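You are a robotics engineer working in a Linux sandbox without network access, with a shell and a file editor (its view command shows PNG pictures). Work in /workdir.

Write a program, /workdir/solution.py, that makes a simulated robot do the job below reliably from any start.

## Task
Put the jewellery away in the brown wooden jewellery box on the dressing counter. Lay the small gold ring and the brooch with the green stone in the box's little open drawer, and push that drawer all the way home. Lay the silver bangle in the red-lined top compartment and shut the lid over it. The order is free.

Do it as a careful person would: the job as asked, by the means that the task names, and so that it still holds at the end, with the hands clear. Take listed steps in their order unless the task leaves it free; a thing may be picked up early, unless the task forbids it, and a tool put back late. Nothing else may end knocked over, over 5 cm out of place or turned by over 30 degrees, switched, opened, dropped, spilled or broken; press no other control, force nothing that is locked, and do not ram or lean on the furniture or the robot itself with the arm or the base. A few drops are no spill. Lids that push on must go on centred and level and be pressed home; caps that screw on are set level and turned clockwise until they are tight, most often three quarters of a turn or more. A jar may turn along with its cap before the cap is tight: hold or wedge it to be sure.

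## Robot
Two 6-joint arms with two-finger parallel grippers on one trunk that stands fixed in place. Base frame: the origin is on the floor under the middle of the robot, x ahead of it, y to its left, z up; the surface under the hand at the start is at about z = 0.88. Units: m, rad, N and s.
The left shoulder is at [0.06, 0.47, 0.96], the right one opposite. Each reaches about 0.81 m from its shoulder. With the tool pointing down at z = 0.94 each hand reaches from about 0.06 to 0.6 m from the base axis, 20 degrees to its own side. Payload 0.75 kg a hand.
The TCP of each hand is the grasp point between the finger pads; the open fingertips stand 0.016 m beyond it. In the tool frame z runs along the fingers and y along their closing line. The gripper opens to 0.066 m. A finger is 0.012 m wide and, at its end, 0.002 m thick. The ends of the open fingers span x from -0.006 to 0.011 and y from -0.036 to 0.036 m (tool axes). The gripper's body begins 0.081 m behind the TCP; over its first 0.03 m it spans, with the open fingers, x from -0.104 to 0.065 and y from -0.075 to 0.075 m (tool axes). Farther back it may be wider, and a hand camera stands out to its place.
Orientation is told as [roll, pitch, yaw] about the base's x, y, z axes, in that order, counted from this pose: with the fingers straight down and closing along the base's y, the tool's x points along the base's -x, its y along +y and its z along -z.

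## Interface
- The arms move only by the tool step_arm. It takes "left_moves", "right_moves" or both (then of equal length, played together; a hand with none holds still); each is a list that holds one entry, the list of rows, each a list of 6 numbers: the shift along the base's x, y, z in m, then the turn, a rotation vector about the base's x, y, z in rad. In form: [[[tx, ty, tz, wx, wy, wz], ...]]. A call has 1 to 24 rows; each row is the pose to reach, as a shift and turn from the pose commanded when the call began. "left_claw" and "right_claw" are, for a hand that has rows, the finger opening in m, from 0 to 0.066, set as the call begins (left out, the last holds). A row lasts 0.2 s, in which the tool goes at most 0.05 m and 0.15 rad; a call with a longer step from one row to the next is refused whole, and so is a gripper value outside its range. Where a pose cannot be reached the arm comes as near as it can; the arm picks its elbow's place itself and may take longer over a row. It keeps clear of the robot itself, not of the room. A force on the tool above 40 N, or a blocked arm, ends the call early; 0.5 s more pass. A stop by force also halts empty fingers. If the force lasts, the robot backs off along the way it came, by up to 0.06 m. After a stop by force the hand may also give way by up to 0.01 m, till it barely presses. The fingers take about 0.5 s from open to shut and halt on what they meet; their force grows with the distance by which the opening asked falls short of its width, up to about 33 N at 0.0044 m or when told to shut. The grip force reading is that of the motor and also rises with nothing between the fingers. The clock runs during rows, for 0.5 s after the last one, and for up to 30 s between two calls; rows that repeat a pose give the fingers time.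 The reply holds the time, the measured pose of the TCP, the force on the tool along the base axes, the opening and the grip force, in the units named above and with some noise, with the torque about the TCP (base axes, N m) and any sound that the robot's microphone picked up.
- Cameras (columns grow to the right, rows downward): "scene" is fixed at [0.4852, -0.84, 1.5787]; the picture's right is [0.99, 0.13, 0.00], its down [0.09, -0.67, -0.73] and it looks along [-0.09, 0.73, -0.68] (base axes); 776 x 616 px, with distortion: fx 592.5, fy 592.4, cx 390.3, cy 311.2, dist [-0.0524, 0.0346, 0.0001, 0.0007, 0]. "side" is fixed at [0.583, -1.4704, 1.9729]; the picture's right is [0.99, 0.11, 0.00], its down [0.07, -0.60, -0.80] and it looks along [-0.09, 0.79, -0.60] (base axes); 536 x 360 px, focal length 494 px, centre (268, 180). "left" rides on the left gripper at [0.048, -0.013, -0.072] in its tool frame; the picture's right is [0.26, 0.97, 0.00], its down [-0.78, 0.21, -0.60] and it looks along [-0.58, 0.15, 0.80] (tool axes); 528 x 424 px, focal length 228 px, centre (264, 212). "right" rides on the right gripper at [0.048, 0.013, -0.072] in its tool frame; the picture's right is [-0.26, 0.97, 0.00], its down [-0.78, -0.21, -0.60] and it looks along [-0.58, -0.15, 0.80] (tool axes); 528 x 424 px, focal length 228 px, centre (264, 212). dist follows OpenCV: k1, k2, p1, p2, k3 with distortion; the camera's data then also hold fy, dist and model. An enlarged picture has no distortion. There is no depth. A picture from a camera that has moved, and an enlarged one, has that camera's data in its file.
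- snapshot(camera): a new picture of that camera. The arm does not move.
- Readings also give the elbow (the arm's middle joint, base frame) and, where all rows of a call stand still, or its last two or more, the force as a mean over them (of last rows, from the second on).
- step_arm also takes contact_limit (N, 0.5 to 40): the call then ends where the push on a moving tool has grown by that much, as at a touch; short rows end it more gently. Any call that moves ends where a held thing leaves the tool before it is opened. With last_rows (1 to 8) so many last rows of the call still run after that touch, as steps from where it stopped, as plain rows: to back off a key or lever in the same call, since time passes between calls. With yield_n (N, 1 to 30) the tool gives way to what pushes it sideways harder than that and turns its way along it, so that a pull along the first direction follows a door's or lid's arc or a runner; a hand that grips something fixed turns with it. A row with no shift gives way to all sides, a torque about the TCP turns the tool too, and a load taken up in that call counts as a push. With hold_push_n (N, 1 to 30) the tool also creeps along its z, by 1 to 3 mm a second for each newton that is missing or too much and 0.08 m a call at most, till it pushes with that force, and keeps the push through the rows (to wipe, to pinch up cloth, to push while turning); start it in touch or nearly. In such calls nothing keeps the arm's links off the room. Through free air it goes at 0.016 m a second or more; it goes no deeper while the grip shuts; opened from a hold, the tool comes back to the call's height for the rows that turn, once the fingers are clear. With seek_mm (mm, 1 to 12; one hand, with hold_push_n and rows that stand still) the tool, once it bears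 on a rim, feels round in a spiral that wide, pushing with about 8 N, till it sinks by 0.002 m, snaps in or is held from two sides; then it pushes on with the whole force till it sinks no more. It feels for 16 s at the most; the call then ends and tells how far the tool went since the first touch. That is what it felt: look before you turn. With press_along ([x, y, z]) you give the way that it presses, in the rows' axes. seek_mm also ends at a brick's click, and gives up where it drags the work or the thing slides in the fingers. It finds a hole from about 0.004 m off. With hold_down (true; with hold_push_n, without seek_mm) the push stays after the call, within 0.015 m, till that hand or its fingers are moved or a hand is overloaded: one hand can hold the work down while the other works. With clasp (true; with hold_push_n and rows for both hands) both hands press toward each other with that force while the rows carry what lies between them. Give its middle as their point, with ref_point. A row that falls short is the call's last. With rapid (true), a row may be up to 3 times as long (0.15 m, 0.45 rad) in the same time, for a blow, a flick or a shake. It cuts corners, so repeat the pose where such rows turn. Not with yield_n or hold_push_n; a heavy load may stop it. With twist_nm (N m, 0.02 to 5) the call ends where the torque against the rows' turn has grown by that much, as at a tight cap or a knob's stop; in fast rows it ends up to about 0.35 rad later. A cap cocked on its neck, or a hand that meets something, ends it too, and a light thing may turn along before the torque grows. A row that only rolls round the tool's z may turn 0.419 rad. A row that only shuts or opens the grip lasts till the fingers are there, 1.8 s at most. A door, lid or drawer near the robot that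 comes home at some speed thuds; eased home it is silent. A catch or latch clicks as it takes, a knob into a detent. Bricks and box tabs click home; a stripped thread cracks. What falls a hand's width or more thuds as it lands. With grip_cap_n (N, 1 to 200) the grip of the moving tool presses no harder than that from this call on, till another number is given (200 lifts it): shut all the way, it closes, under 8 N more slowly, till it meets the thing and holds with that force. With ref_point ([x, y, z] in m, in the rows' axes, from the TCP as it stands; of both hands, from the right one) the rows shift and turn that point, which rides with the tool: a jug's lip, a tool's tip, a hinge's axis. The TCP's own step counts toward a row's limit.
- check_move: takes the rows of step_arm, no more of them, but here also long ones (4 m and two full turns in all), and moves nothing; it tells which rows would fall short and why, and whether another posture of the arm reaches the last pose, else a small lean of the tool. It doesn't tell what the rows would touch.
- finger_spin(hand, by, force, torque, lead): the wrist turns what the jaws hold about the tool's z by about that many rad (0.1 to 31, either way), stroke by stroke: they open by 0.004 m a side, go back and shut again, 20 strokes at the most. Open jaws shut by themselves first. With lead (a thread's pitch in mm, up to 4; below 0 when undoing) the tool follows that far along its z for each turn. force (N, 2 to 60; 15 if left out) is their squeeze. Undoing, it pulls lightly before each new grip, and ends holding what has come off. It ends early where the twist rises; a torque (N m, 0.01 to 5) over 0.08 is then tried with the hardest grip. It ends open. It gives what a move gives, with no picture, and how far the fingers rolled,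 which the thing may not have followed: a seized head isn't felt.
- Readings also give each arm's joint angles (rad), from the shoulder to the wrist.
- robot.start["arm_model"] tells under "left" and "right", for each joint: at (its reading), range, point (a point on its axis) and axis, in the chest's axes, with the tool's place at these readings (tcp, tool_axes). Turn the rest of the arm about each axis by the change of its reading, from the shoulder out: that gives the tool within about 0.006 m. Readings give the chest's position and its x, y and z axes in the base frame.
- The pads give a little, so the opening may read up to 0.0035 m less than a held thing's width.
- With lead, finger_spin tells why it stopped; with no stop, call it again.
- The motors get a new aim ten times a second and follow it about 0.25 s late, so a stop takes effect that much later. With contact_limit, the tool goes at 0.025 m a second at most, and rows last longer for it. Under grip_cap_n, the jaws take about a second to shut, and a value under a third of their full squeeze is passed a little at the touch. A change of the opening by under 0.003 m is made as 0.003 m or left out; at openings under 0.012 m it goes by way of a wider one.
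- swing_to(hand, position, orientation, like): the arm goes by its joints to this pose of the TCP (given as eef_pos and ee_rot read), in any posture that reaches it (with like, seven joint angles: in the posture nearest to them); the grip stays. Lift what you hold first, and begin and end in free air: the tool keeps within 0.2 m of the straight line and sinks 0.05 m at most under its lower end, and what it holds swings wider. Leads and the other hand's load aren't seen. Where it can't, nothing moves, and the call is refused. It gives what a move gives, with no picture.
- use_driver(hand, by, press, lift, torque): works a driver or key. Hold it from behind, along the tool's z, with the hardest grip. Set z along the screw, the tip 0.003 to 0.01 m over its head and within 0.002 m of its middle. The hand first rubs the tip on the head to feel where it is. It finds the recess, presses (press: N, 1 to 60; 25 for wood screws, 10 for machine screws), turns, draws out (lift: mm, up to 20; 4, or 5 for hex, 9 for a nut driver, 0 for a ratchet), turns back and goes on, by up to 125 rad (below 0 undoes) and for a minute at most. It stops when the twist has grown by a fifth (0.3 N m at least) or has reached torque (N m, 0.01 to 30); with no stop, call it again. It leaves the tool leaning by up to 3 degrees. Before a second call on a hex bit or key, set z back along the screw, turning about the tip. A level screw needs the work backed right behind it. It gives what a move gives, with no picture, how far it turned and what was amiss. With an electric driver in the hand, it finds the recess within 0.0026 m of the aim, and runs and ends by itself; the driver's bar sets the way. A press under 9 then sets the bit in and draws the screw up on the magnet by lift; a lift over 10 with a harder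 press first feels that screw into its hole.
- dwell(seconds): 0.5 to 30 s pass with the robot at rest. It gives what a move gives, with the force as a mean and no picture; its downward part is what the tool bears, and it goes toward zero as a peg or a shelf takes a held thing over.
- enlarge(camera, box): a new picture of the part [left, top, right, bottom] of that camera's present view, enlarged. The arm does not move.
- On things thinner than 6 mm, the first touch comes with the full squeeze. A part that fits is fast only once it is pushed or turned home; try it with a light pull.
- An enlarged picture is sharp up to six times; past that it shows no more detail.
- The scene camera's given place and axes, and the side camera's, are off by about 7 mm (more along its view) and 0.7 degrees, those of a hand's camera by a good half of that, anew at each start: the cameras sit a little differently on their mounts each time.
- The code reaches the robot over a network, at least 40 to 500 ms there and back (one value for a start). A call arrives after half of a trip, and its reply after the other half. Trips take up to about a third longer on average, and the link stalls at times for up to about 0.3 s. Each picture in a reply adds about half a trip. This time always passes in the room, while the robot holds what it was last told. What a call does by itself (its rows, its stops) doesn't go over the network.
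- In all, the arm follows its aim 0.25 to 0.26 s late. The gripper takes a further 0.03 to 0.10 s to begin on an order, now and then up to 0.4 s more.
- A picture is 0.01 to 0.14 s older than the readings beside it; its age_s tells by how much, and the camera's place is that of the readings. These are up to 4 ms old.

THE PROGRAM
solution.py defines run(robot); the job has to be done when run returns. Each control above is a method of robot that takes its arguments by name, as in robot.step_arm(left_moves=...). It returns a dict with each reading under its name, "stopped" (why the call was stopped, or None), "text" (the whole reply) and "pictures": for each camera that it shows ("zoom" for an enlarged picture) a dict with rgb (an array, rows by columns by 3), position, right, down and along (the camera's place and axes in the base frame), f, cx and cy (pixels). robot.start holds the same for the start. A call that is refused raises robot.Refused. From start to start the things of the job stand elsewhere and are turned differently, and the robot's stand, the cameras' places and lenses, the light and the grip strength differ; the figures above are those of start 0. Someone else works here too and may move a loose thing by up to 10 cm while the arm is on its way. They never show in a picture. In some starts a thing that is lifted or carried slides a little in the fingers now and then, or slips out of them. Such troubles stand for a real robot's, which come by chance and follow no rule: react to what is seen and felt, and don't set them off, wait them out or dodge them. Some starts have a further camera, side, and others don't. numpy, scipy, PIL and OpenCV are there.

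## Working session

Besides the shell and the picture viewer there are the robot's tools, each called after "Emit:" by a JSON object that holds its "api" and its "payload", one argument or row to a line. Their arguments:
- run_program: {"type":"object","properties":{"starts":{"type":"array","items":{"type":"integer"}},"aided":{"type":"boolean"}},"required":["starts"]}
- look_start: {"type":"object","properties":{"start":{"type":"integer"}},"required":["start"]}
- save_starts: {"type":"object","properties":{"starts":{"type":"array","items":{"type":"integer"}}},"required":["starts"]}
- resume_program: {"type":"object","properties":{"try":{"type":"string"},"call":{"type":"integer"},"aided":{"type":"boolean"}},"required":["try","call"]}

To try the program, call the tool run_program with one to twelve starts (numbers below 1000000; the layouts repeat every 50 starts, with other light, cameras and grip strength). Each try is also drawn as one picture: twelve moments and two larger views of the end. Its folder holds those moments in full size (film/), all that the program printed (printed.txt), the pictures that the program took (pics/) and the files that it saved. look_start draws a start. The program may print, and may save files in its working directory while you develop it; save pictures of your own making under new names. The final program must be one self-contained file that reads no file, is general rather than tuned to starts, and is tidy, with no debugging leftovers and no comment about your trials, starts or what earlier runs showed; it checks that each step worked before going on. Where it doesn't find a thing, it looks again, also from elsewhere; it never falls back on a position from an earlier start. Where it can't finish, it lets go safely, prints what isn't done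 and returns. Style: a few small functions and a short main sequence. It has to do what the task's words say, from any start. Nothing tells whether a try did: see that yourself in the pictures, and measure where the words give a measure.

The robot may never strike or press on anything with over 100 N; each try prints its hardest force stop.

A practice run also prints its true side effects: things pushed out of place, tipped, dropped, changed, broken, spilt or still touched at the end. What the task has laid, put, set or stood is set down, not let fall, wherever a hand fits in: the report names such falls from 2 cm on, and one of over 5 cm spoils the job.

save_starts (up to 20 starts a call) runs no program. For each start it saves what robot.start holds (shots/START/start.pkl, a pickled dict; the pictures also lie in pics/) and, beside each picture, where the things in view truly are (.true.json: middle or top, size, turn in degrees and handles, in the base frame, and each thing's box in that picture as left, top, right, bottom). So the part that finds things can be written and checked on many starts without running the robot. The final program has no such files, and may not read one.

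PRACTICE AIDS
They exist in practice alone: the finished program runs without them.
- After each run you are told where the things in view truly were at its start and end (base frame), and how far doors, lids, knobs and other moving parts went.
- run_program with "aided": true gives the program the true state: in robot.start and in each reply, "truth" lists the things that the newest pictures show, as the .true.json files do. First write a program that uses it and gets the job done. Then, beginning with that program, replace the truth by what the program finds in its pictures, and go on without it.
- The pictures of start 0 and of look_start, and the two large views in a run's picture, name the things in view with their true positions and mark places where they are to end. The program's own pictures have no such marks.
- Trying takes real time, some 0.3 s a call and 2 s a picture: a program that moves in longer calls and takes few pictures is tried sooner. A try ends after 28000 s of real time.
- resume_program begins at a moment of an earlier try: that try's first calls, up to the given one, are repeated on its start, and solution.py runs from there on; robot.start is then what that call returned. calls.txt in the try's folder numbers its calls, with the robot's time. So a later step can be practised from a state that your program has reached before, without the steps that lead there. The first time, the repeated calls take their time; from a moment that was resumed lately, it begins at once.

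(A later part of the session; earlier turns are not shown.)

View /workdir/v/o.png

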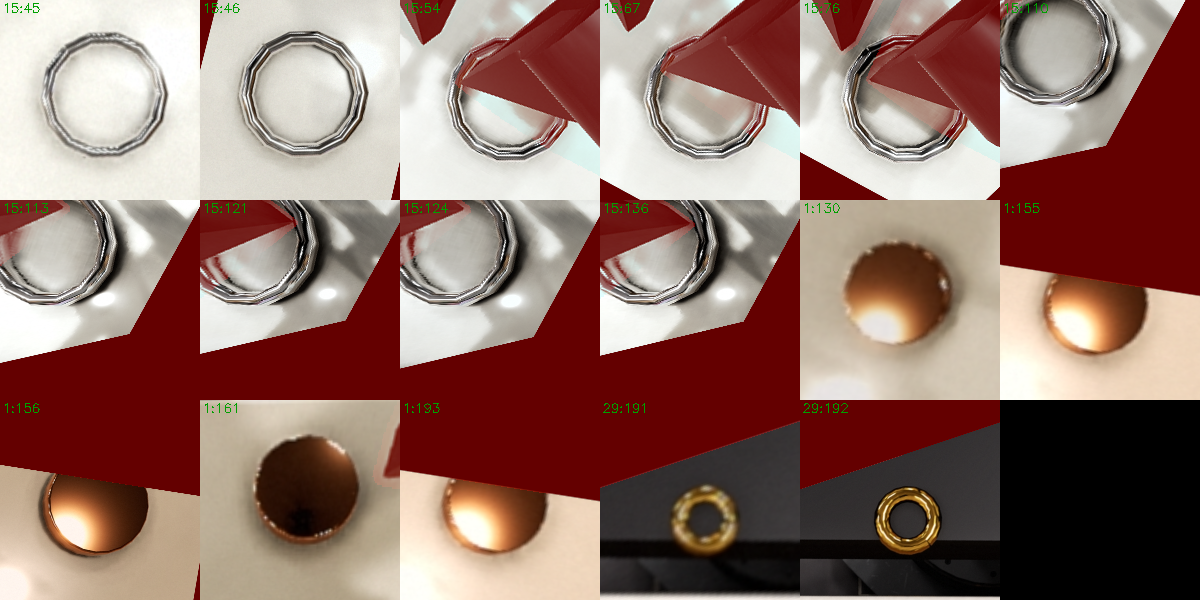

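```bash
cd /workdir; grep -B5 -A1 'TROUBLE' runs/011_start38/trace.txt | cut -c1-140; for s in 0 7 38; do echo "== $s"; grep 'HEARD\|HOLD\|DRAWER\|LID' runs/011_start$s/trace.txt | cut -c1-100; n=$(grep DRAWER runs/011_start$s/trace.txt | head -1 | awk '{print $1}'); awk -v n=$n '$1==n || ($1>=n+6 && $1<=n+19)' runs/011_start$s/trace.txt | grep 'mv\|feel' | awk 'NR<=2 || NR%2==0' | cut -c1-110; done
```

```text
 89 133.8   sight brooch [-1.1  1.1  0. ] [(0.56, [-1, 1, 0])] T [307.  75. 935.] tilt 1 
 89 133.8   see_box r [0.82] dtip [-0.1 -0.2 -0.8] [348.6   1.7] yaw 100.2 drawer 57.4 lid 85.0 T [352.   8.] 101.0 0.06 85.0
 90 135.8     mv r 1 tip [303.9  77.3 923.1] e [-2.2  5.9 12.6] F [ 1.  8. 15.] bear 6.9 bend 0.65
 91 137.0     mv r 1 tip [304.   78.5 921.7] e [-2.1  7.  11.2] F [ 7. 28. 21.] bear 12.9 bend 0.66
 92 138.1     mv r 1 tip [303.9  76.6 921.1] e [-2.1  5.2 10.6] F [ 5. 25. 19.] bear 11.4 bend 0.67
 93 139.6 TROUBLE in send the right arm was stopped: stopped in row 2 (right hand): the force on the tool passed its limit at 40 N (the read
 94 141.0     mv r 1 tip [307.   68.3 944.4] e [  3.6  -7.1 -11.4] F [ -4. -10.  -7.] bear -13.7 bend 0.59
--
160 248.4     mv r 1 tip [ 577.5 -396.4  903.6] e [-3.6 -4.6  2. ] F [ 3. -2.  6.] bear -3.4 bend 1.42
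161 249.6     mv r 1 tip [ 578.8 -394.3  900.3] e [-2.3 -2.5 -1.2] F [-1. -2.  5.] bear -4.7 bend 1.43
162 250.8     mv r 1 tip [ 579.8 -392.8  899.2] e [-1.3 -1.  -2.4] F [13. -2. -6.] bear -13.1 bend 1.42
163 251.7     mv r 1 tip [ 580.8 -393.3  899.1] e [-0.3 -1.5 -2.4] F [15. -2. -5.] bear -12.2 bend 1.42
164 251.7   sight ring None [(0.49, [592, -379, 885])] T [ 578. -394.  887.] tilt 0 
164 251.7 TROUBLE in take the ring is not where it was
165 253.4     mv r 1 tip [ 579.5 -391.4  930.6] e [-0.4  1.5 -3.7] F [ 0. -0. -9.] bear -16.7 bend 1.38
--
222 317.3     mv r 1 tip [ 574.4 -400.2  895. ] e [0.6 1.2 5.3] F [-1. -0. 11.] bear 2.2 bend 1.46
222 317.3   feel off [0.  0.  0.3]
223 318.2     mv r 1 tip [ 574.3 -400.2  895.1] e [-0.1 -0.   0.1] F [5. 0. 7.] bear -1.0 bend 1.47
224 318.2   sight ring [-2.  -4.2  0. ] [(0.59, [570, -408, 894])] T [ 579. -393.  887.] tilt 0 
225 320.0     mv r 1 tip [ 571.7 -400.1  905.7] e [-1.8 -0.2 -5.1] F [ 0.  1. -9.] bear -17.0 bend 1.45
225 320.0 TROUBLE in take the fingers do not get round the ring
226 321.4     mv r 1 tip [ 571.2 -399.7  934.6] e [-0.5  0.4 -6.1] F [ 0.  1. -8.] bear -16.2 bend 1.41
== 0
137 166.0 LID left 0.0 (yaw -47 roll 30 pitch -30)
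143 183.4 HEARD heard: thud
148 196.5 HOLD left [-28.  -30.   80.5] (yaw -4 roll -38 pitch -0)
160 215.4 DRAWER right -0.025 (yaw 45 roll 0 pitch -30) (yaw 45 roll 0 pitch -30)
160 215.4     mv l 1 tip [403.5  50.3 959.1] e [ 2.1 -0.9  9.6] F [ 7. -2. 17.] bear 7.3 bend 1.39
166 226.3     mv r 7 tip [338.  -12.6 900. ] e [-2.2  0.8 -1. ] F [-10. -17.  -2.] bear -11.0 bend 1.39
168 227.8     mv r 1 tip [339.4 -13.6 899.5] e [-1.5 -0.8 -1.5] F [ 6. 17. -2.] bear -8.9 bend 1.40
170 229.4     mv r 1 tip [342.6  -8.7 899.9] e [-2.7 -0.1 -1.1] F [-10. -17.  -2.] bear -11.2 bend 1.37
172 230.9     mv r 1 tip [342.7  -6.8 895.8] e [-6.9 -2.3 -5.2] F [-15. -24.  -1.] bear -11.3 bend 1.35
174 232.5     mv r 1 tip [345.2  -1.4 895.3] e [-8.8 -1.1 -5.7] F [-16. -23.  -1.] bear -10.7 bend 1.32
175 234.1     mv r 2 tip [334.8 -18.  933.8] e [-0.4  0.3 -2.2] F [ 0. -1. -9.] bear -16.6 bend 1.37
177 239.4     mv l 4 tip [ 202.4  611.6 1136.2] e [-0.8 -6.6  6.8] F [6. 6. 8.] bear -19.7 bend 1.59
== 7
227 371.9 LID left 0.0 (yaw -74 roll -22 pitch 0)
233 389.2 HEARD heard: thud
239 403.8 HOLD right [ 0.  30.  81.3] (yaw 158 roll -50 pitch -0)
255 430.1 DRAWER left 0.055 (yaw -165 roll 0 pitch -30) (yaw -165 roll 0 pitch -30)
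255 430.1     mv r 1 tip [309.2 190.5 962.4] e [ 2.6  3.7 18.8] F [ 4. 15. 15.] bear 8.0 bend 0.91
261 442.4     mv l 1 tip [414.8 244.1 901. ] e [-0.8 -0.1  0. ] F [ 4. -3.  6.] bear -5.6 bend 1.14
263 446.6     mv l 1 tip [360.2 228.2 900.3] e [ 0.3  0.1 -0.7] F [15. -6. -2.] bear -12.9 bend 1.36
265 448.7     mv l 1 tip [356.1 227.1 900.4] e [ 2.   0.6 -0.6] F [19. -7. -2.] bear -12.0 bend 1.38
267 450.9     mv l 1 tip [352.  226.4 900.3] e [ 3.6  1.6 -0.7] F [22. -7. -2.] bear -12.3 bend 1.40
269 452.9     mv l 1 tip [349.7 227.5 901.2] e [7.1 4.4 0.2] F [21. -7. -3.] bear -11.7 bend 1.42
270 453.9   feel off None
272 457.6     mv r 1 tip [310.6 190.  989.5] e [ 1.4 -0.5 -7.9] F [ -2.  -1. -10.] bear -15.6 bend 0.84
== 38
337 462.8 LID left 0.0 (yaw -165 roll 30 pitch 8)
344 482.2 HEARD heard: thud
351 498.1 HOLD right [ 0.   0.  81.3] (yaw 98 roll 0 pitch -50)
367 524.6 DRAWER left -0.025 (yaw -75 roll 0 pitch -30) (yaw -75 roll 0 pitch -30)
378 540.9 HEARD heard: thud
367 524.6     mv r 1 tip [354.8 -15.8 967.1] e [ 3.   1.8 19. ] F [ 7.  5. 18.] bear 8.6 bend 1.46
373 536.1     mv l 7 tip [360.3  50.9 898.8] e [-0.   3.5 -2.2] F [-10.  15.  -1.] bear -11.1 bend 1.54
375 538.0     mv l 1 tip [360.   49.4 899.8] e [-0.6  2.9 -1.2] F [-7. 11.  2.] bear -8.4 bend 1.53
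377 539.9     mv l 1 tip [362.8  43.7 900.9] e [ 0.6  3.1 -0.1] F [-10.  16.  -1.] bear -10.3 bend 1.51
379 541.8     mv l 1 tip [364.3  41.6 897.4] e [ 0.6  6.7 -3.6] F [-13.  20.  -1.] bear -11.6 bend 1.49
381 543.7     mv l 1 tip [366.3  35.8 897.1] e [ 1.1  6.8 -3.9] F [-12.  20.  -1.] bear -11.0 bend 1.46
382 545.5     mv l 2 tip [358.   54.  935.6] e [-0.5 -0.2 -0.4] F [ 0. -0. -8.] bear -16.8 bend 1.50
384 552.4     mv r 4 tip [ 190.4 -639.2 1143.8] e [ 2.4  0.9 12.2] F [ 7. -6.  8.] bear -20.4 bend 1.57
```

```bash
cd /workdir && ls && wc -l src/*.py
```

```text
__pycache__
boxfit0.py
build.sh
data
data_runs.pk
data_shots.pk
det.py
det2.py
det3.py
dev.py
devsol.py
ds.py
dv.py
ed.py
exp.py
m.py
mont.py
o1.txt
o2.txt
pics
runs
shots
sol.py
solution.py
src
src_v1
src_v2
start0
summ.py
t1.py
t10.py
t11.py
t12.py
t13.py
t14.py
t15.py
t16.py
t17.py
t18.py
t19.py
t2.py
t20.py
t21.py
t3.py
t4.py
t5.py
t6.py
t7.py
t8.py
t9.py
tracer.py
v
vis0.py
xlib.py
   51 src/10_head.py
   99 src/20_pictures.py
  211 src/30_box.py
   99 src/40_pieces.py
  245 src/50_arm.py
   74 src/60_room.py
  167 src/70_plan.py
  245 src/80_steps.py
  187 src/90_main.py
 1378 total
```

```bash
cd /workdir && cat src/10_head.py src/20_pictures.py src/30_box.py
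```

```text
"""Put the jewellery away: ring and brooch into the drawer, bangle into the top, both shut.

The fixed camera finds the box, the pieces and the clutter. Each hand then learns where it truly is
by fitting a model of the box to its own camera's pictures. Hand poses and paths are chosen by a
search for reach and clearance. A piece goes to the left hand by way of the counter where the right
one cannot reach into the box.

Poses are (p, R): the point between the fingertips and the tool's axes. The box's own frame has its
origin on the counter under its middle, x toward its front and z up.
"""
from copy import copy
from dataclasses import astuple, dataclass, replace
from functools import partial

import cv2
import numpy as np
from scipy import ndimage, signal
from scipy.spatial.transform import Rotation

COUNTER = 0.88
UP = np.array([0.0, 0.0, 1.0])


class Trouble(Exception):
    """A step did not work; the main sequence looks afresh and tries again."""


def turn(vector):
    """Rotation matrices of rotation vectors."""
    vector = np.asarray(vector, float)
    return Rotation.from_rotvec(vector.reshape(-1, 3)).as_matrix().reshape(vector.shape + (3,))


def about(axis, angle):
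    """Rotation matrices about the x (0), y (1) or z (2) axis."""
    return turn(np.multiply.outer(angle, np.eye(3)[axis]))


def norm(vector):
    return np.linalg.norm(vector, axis=-1)


def grid(*axes):
    """All combinations of the values, one to a row."""
    return np.stack(np.meshgrid(*axes, indexing="ij"), -1).reshape(-1, len(axes))


def circle(count):
    """Level unit vectors all round."""
    return about(2, np.arange(count) * 2 * np.pi / count)[:, :, 0]


# ---------------------------------------------------------------- pictures

@dataclass
class View:
    """A picture with its pinhole camera. Its layers are log brightness, log red/green, log green/blue."""
    layers: np.ndarray
    p: np.ndarray
    R: np.ndarray
    f: float
    centre: np.ndarray
    clear: np.ndarray

    def project(self, points):
        local = (points - self.p) @ self.R
        return self.centre + self.f * local[..., :2] / np.maximum(local[..., 2:], 1e-3)

    def rays(self, pixels):
        flat = (pixels - self.centre) / self.f
        return np.concatenate([flat, np.ones_like(flat[..., :1])], -1) @ self.R.T

    def sample(self, image, pixels, outside=0.0):
        """Values of an image at an array of pixels (rows, columns, 2)."""
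        at = np.clip(pixels - 0.5, -9, 9999).astype(np.float32)
        return cv2.remap(image, at, None, cv2.INTER_LINEAR, borderValue=outside)

    def frame(self, middle, radius):
        """The part of the picture that shows a level circle: left, top, right, bottom."""
        pixels = self.project(middle + radius * circle(8))
        return np.clip(np.r_[pixels.min(0), pixels.max(0)], 0, self.clear.shape[::-1] * 2).astype(int).tolist()

    def from_above(self, low, size, step):
        """The level plane through the corner low, indexed [x, y]: its layers and where it is seen."""
        cells = np.stack(np.meshgrid(*[np.arange(0, s, step) for s in size], [0.0], indexing="ij"), -1)
        pixels = self.project(low + cells[:, :, 0])
        shrink = self.f * step / norm(low + [size[0] / 2, size[1] / 2, 0] - self.p)
        layers = cv2.GaussianBlur(self.layers, (0, 0), max(0.35 * shrink, 0.3))
        return self.sample(layers, pixels), self.sample(self.clear, pixels) > 0.99


def whiteness(rgb):
    """The colour cast of a picture, from its bright parts that are not burnt out."""
    pixels = rgb[::3, ::3].reshape(-1, 3).astype(np.float32)
    pixels = pixels[(pixels.min(1) > 0.7 * pixels.max(1)) & (pixels.min(1) > 110) & (pixels.max(1) < 250)]
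    return np.median(pixels / pixels.mean(1, keepdims=True), 0) if len(pixels) > 100 else np.ones(3, np.float32)


def make_view(picture, white=None):
    rgb, f, cx, cy = (picture[key] for key in ("rgb", "f", "cx", "cy"))
    if picture.get("dist") is not None:
        given, wanted = (np.array([[f, 0, cx - 0.5], [0, fy, cy - 0.5], [0, 0, 1]]) for fy in (picture["fy"], f))
        rgb = cv2.undistort(rgb, given, np.array(picture["dist"]), None, wanted)
    white = whiteness(rgb) if white is None else white
    colour = cv2.GaussianBlur(rgb.astype(np.float32), (0, 0), 0.6) / white + 8
    logs = np.log(colour)
    layers = np.dstack([np.log(colour.mean(2)), logs[..., 0] - logs[..., 1], logs[..., 1] - logs[..., 2]])
    axes = Rotation.from_matrix(np.array([picture[key] for key in ("right", "down", "along")]).T).as_matrix()
    return View(layers, np.array(picture["position"], float), axes, f, np.array([cx, cy]),
                np.ones(rgb.shape[:2], np.float32))


def ramp(value, low, high):
    """0 at low, 1 at high."""
    return np.clip((value - low) / (high - low), 0, 1)


def strongest_steps(strength, offsets, reach):
    """For each row of edge strengths along a line: the place and height of its best peak near the middle."""
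    rows = np.arange(len(strength))
    peak = np.clip((strength * np.exp(-0.5 * (offsets / reach) ** 2)).argmax(1), 1, len(offsets) - 2)
    before, top, after = (strength[rows, peak + k] for k in (-1, 0, 1))
    part = np.clip(0.5 * (before - after) / np.minimum(before - 2 * top + after, -1e-9), -0.5, 0.5)
    return offsets[peak] + part * (offsets[1] - offsets[0]), top


def refine(state, spread, aim, find_edges, reaches):
    """Adjust a state so that model points fall on the edges found for them, as a Kalman update.

    aim(state, points) gives their pixels; find_edges(state, reach) gives the points, the edges' pixels
    and normals, and how many were looked for. Returns the state, its spread and the share that fit.
    """
    prior, firmness, count = state, np.linalg.inv(spread), len(state)
    for reach in reaches:
        points, pixels, normals, sought = find_edges(state, reach)
        if len(points) < 15:
            return prior, spread, 0.0
        noise = max(reach / 4, 0.8)
        for _ in range(3):
            miss = ((pixels - aim(state, points)) * normals).sum(1)
            slopes = np.array([(aim(state + 1e-5 * e, points) - aim(state, points)) for e in np.eye(count)])
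            slopes = (slopes * normals).sum(2).T / 1e-5
            change = np.zeros(count)
            for width in (4, 2, 1, 1, 1):
                weights = 1 / (1 + ((miss - slopes @ change) / (width * noise)) ** 2) ** 2 / (4 * noise) ** 2
                total = firmness + slopes.T @ (slopes * weights[:, None])
                change = np.linalg.solve(total, slopes.T @ (weights * miss) + firmness @ (prior - state))
            state = state + change
    return state, np.linalg.inv(total), (np.abs(miss - slopes @ change) < 1.5).sum() / sought


# ---------------------------------------------------------------- the box

WOOD, LINING = 1, 2
HINGE = np.array([-0.048, 0.0, 0.069])
DRAWER_FLOOR, TOP_FLOOR, LID_TOP, FRONT = 0.011, 0.039, 0.0775, 0.0485
DRAWER_OUT, LID_UP = 0.06, np.radians(85)
NARROWING = (20, 14, 9, 6, 4, 3)


@dataclass
class Box:
    """Where the box stands, how far its drawer is out and how far its lid is up."""
    x: float
    y: float
    yaw: float
    drawer: float = DRAWER_OUT
    lid: float = LID_UP

    @property
    def axes(self):
        return about(2, self.yaw)

    @property
    def state(self):
        return np.array(astuple(self))

    def within_stops(self):
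        return replace(self, drawer=np.clip(self.drawer, 0, DRAWER_OUT), lid=np.clip(self.lid, 0, LID_UP))

    def world(self, local):
        return np.asarray(local) @ self.axes.T + [self.x, self.y, COUNTER]

    def local(self, points):
        return (points - np.array([self.x, self.y, COUNTER])) @ self.axes

    def parts(self):
        """Blocks as (middle, half size, axes, material): the two floors, the walls, the drawer, its knob, the lid."""
        def block(xs, ys, zs, material=WOOD, axes=np.eye(3), origin=0):
            low, high = np.array([xs, ys, zs]).T
            return self.world(origin + axes @ (low + high) / 2), (high - low) / 2, self.axes @ axes, material

        deep, wide, face, tray = (-0.048, 0.048), (-0.08, 0.08), FRONT + self.drawer, (-0.072, 0.072)
        return [block((-0.042, 0.042), (-0.074, 0.074), (0.03, TOP_FLOOR), LINING),
                block((0, face), tray, (0.007, DRAWER_FLOOR)),
                block(deep, wide, (0, 0.03)),
                block((-0.048, -0.042), wide, (0, 0.068)),
                block((0.042, 0.048), wide, (0.03, 0.068)),
                block(deep, (-0.08, -0.074), (0, 0.068)),
                block(deep, (0.074, 0.08), (0, 0.068)),
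                block((face - 0.004, face), tray, (0.007, 0.032)),
                block((0, face), (-0.072, -0.068), (0.007, 0.032)),
                block((0, face), (0.068, 0.072), (0.007, 0.032)),
                block((face, face + 0.015), (-0.004, 0.004), (0.016, 0.024)),
                block((0.0025, 0.1015), (-0.0795, 0.0795), (0.0005, 0.0085), WOOD, about(1, -self.lid), HINGE)]

    def cast(self, origin, rays):
        """Depth and material (0 for none) of what each ray meets first."""
        depth, materials = np.full(len(rays), np.inf), np.zeros(len(rays), int)
        for middle, half, axes, material in self.parts():
            start, pace = (origin - middle) @ axes, 1 / (rays @ axes + 1e-12)
            a, b = (-half - start) * pace, (half - start) * pace
            enter, leave = np.minimum(a, b).max(1), np.maximum(a, b).min(1)
            hit = (enter < leave) & (enter > 0) & (enter < depth)
            depth[hit], materials[hit] = enter[hit], material
        return depth, materials

    def height_under(self, point):
        """The height over the counter of the topmost surface at a place."""
        return max(0.3 - self.cast(np.r_[point[:2], COUNTER + 0.3], -UP[None])[0][0], 0.0)

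    def distance(self, points):
        """Signed distance of points from the box, its two floors left out."""
        flat, best = points.reshape(-1, 3), np.full(points.size // 3, np.inf)
        near = norm(flat - self.world([0.02, 0, 0.06])) < 0.25
        close = flat[near].astype(np.float32)
        for middle, half, axes, _ in self.parts()[2:]:
            x, y, z = (np.abs((close - np.float32(middle)) @ np.float32(axes)) - np.float32(half)).T
            outside = np.sqrt(np.maximum(x, 0) ** 2 + np.maximum(y, 0) ** 2 + np.maximum(z, 0) ** 2)
            best[near] = np.minimum(best[near], outside + np.minimum(np.maximum(np.maximum(x, y), z), 0))
        return np.minimum(best, 0.1).reshape(points.shape[:-1])

    def outline(self, view):
        """Points where wood borders on something else in a view: the points, outward normals, parts."""
        points, ways, owners = [], [], []
        for number, (middle, half, axes, _) in enumerate(self.parts()):
            for k in np.flatnonzero(half > 0.0035):
                ends = [[-h, h] for h in half]
                ends[k] = np.linspace(-half[k], half[k], max(int(half[k] / 0.0015), 7))[1:-1]
                points.append(middle + grid(*ends) @ axes.T)
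                ways.append(np.tile(axes[:, k], (len(points[-1]), 1)))
                owners.append(np.full(len(points[-1]), number))
        points, ways, owners = (np.concatenate(a) for a in (points, ways, owners))
        pixels, depth = view.project(points), (points - view.p) @ view.R[:, 2]
        normals = (view.project(points + 1e-4 * ways) - pixels)[:, ::-1] * [1, -1]
        normals /= norm(normals)[:, None] + 1e-12
        (near_a, a), (near_b, b) = (self.cast(view.p, view.rays(pixels + s * normals)) for s in (0.03, -0.03))
        keep = ((a == WOOD) != (b == WOOD)) & (np.abs(np.minimum(near_a, near_b) - depth) < 0.001)
        return points[keep], (normals * np.where(a == WOOD, -1, 1)[:, None])[keep], owners[keep]


def wood_and_lining(view):
    _, red, yellow = np.moveaxis(view.layers, 2, 0)
    lining = ramp(red - 1.5 * yellow, 0.2, 0.45) * ramp(view.layers[..., 0], 4.9, 4.7)
    return ramp(yellow, 0.08, 0.3) * ramp(red, 0.05, 0.18) * (1 - lining), lining


def box_edges(view, box, wood, reach):
    """Search across the box's outline for the wood's edge: points, their parts, pixels, normals, number sought."""
    points, normals, owners = box.outline(view)
    if not len(points):
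        return points, owners, normals, normals, 1
    offsets = np.arange(-reach - 2, reach + 2.1, 0.5)
    pixels = view.project(points)
    lines = pixels[:, None] + offsets[:, None] * normals[:, None]
    clear = view.sample(view.clear, lines) > 0.99
    strength = -ndimage.gaussian_filter1d(view.sample(wood, lines), 2, order=1, axis=1)
    if reach < 7:
        slope = ndimage.gaussian_filter1d(view.sample(np.exp(view.layers[..., 0]), lines), 1.5, order=1, axis=1)
        strength = np.where(ndimage.maximum_filter1d(strength, 5, axis=1) > 0.02, strength + np.abs(slope) / 60, 0)
    shift, height = strongest_steps(strength * clear, offsets, reach)
    sought = clear[:, len(offsets) // 2]
    good = sought & (height > 0.035)
    return points[good], owners[good], (pixels + shift[:, None] * normals)[good], normals[good], max(sought.sum(), 1)


def match_box(view, box, wood, lining, reach):
    """Slide the box's picture over a view by up to reach pixels: the best score and that shift."""
    corners = view.project(np.array([m + (grid(*[[-1, 1]] * 3) * h) @ a.T for m, h, a, _ in box.parts()]))
    limit = np.array(wood.shape[::-1])
    low, high = np.clip(corners.min((0, 1)), -20, limit), np.clip(corners.max((0, 1)), 0, limit + 20)
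    step = max((high - low).max() / 45, 1.0)
    count = int(reach / step) + 1
    xs, ys = (np.arange(low[k] - (count + 4) * step, high[k] + (count + 4) * step, step) for k in (0, 1))
    pixels = np.dstack(np.meshgrid(xs, ys))
    inner = pixels[count:-count, count:-count]
    material = box.cast(view.p, view.rays(inner.reshape(-1, 2)))[1].reshape(inner.shape[:2])
    rim = ndimage.binary_dilation(material > 0, iterations=3) & (material == 0)
    score = 0
    for image, kind in ((wood, WOOD), (lining, LINING)):
        seen = view.sample(cv2.GaussianBlur((image - 0.3) * view.clear, (0, 0), step / 2), pixels)
        pattern = np.where(material == kind, 1.0, np.where((material > 0) | rim, -0.5, 0.0))
        score = score + cv2.matchTemplate(seen, pattern.astype(np.float32), cv2.TM_CCORR)
    row, column = np.unravel_index(score.argmax(), score.shape)
    return score.max() / max((material > 0).sum(), 1), (np.array([column, row]) - count) * step


def slide(view, box, shift):
    """The box moved over the counter so that its picture shifts by so many pixels."""
    middle = box.world([0, 0, 0.05])
    ray = view.rays(view.project(middle) + shift)
    x, y, _ = view.p + ray * (middle[2] - view.p[2]) / ray[2]
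    return replace(box, x=x, y=y)


def search_box(view, like):
    """The rough pose of the box anywhere in a view, its drawer and lid standing as in like."""
    wood, lining = wood_and_lining(view)
    low, step = np.array([0.12, -0.6, COUNTER + 0.05]), 0.005
    above = replace(view, layers=np.dstack([wood, lining, wood]).astype(np.float32)).from_above(low, (0.5, 1.2), step)[0]
    heat = cv2.GaussianBlur(above[..., 0] + 3 * above[..., 1], (0, 0), 8)
    peaks = np.argwhere((heat == ndimage.maximum_filter(heat, 21)) & (heat > 0.5 * heat.max()))
    best = (-1, like)
    for cell in sorted(peaks, key=lambda c: -heat[tuple(c)])[:3]:
        x, y = low[:2] + cell * step
        for yaw in np.arange(0, 2 * np.pi, np.pi / 15):
            box = replace(like, x=x, y=y, yaw=yaw)
            score, shift = match_box(view, box, wood, lining, 0.07 * view.f / norm(box.world(0 * UP) - view.p))
            if score > best[0]:
                best = (score, slide(view, box, shift))
    return best[1]


def fit_outline(unpack, state, spread, reaches):
    """Fit a state, of which unpack makes a box and a view, to the box's outline in that view.

    The longest reaches slide the box's whole picture. Returns what refine does.
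    """
    wood, lining = wood_and_lining(unpack(state)[1])

    def find_edges(state, reach):
        box, view = unpack(state)
        if reach > 30:
            points, _, owners = box.outline(view)
            pixels = view.project(points) + match_box(view, box, wood, lining, reach)[1]
            edges = pixels, np.eye(2)[np.arange(len(points)) % 2], len(points)
        else:
            points, owners, *edges = box_edges(view, box, wood, reach)
        middles, _, axes, _ = map(np.array, zip(*box.parts()))
        return np.c_[np.einsum("ni,nij->nj", points - middles[owners], axes[owners]), owners], *edges

    def aim(state, points):
        box, view = unpack(state)
        middles, _, axes, _ = map(np.array, zip(*box.parts()))
        owners = points[:, 3].astype(int)
        return view.project(middles[owners] + np.einsum("nij,nj->ni", axes[owners], points[:, :3]))

    return refine(state, spread, aim, find_edges, reaches)


def fit_box(view, box):
    """Fit the box to a fixed camera's view, which may be a little off itself. Also gives the share that fits."""
    anchor = box.world([0, 0, 0.05])

    def unpack(state):
        swing = turn(state[5:8])
        return Box(*state[:5]), replace(view, R=swing @ view.R, p=anchor + (1 + state[8]) * swing @ (view.p - anchor))

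    spread = np.diag(np.array([0.02, 0.02, 0.2, 0.002, 0.02, 0.008, 0.008, 1e-4, 0.008]) ** 2)
    state, _, share = fit_outline(unpack, np.r_[box.state, 0, 0, 0, 0], spread, NARROWING)
    return Box(*state[:5]).within_stops(), share
```

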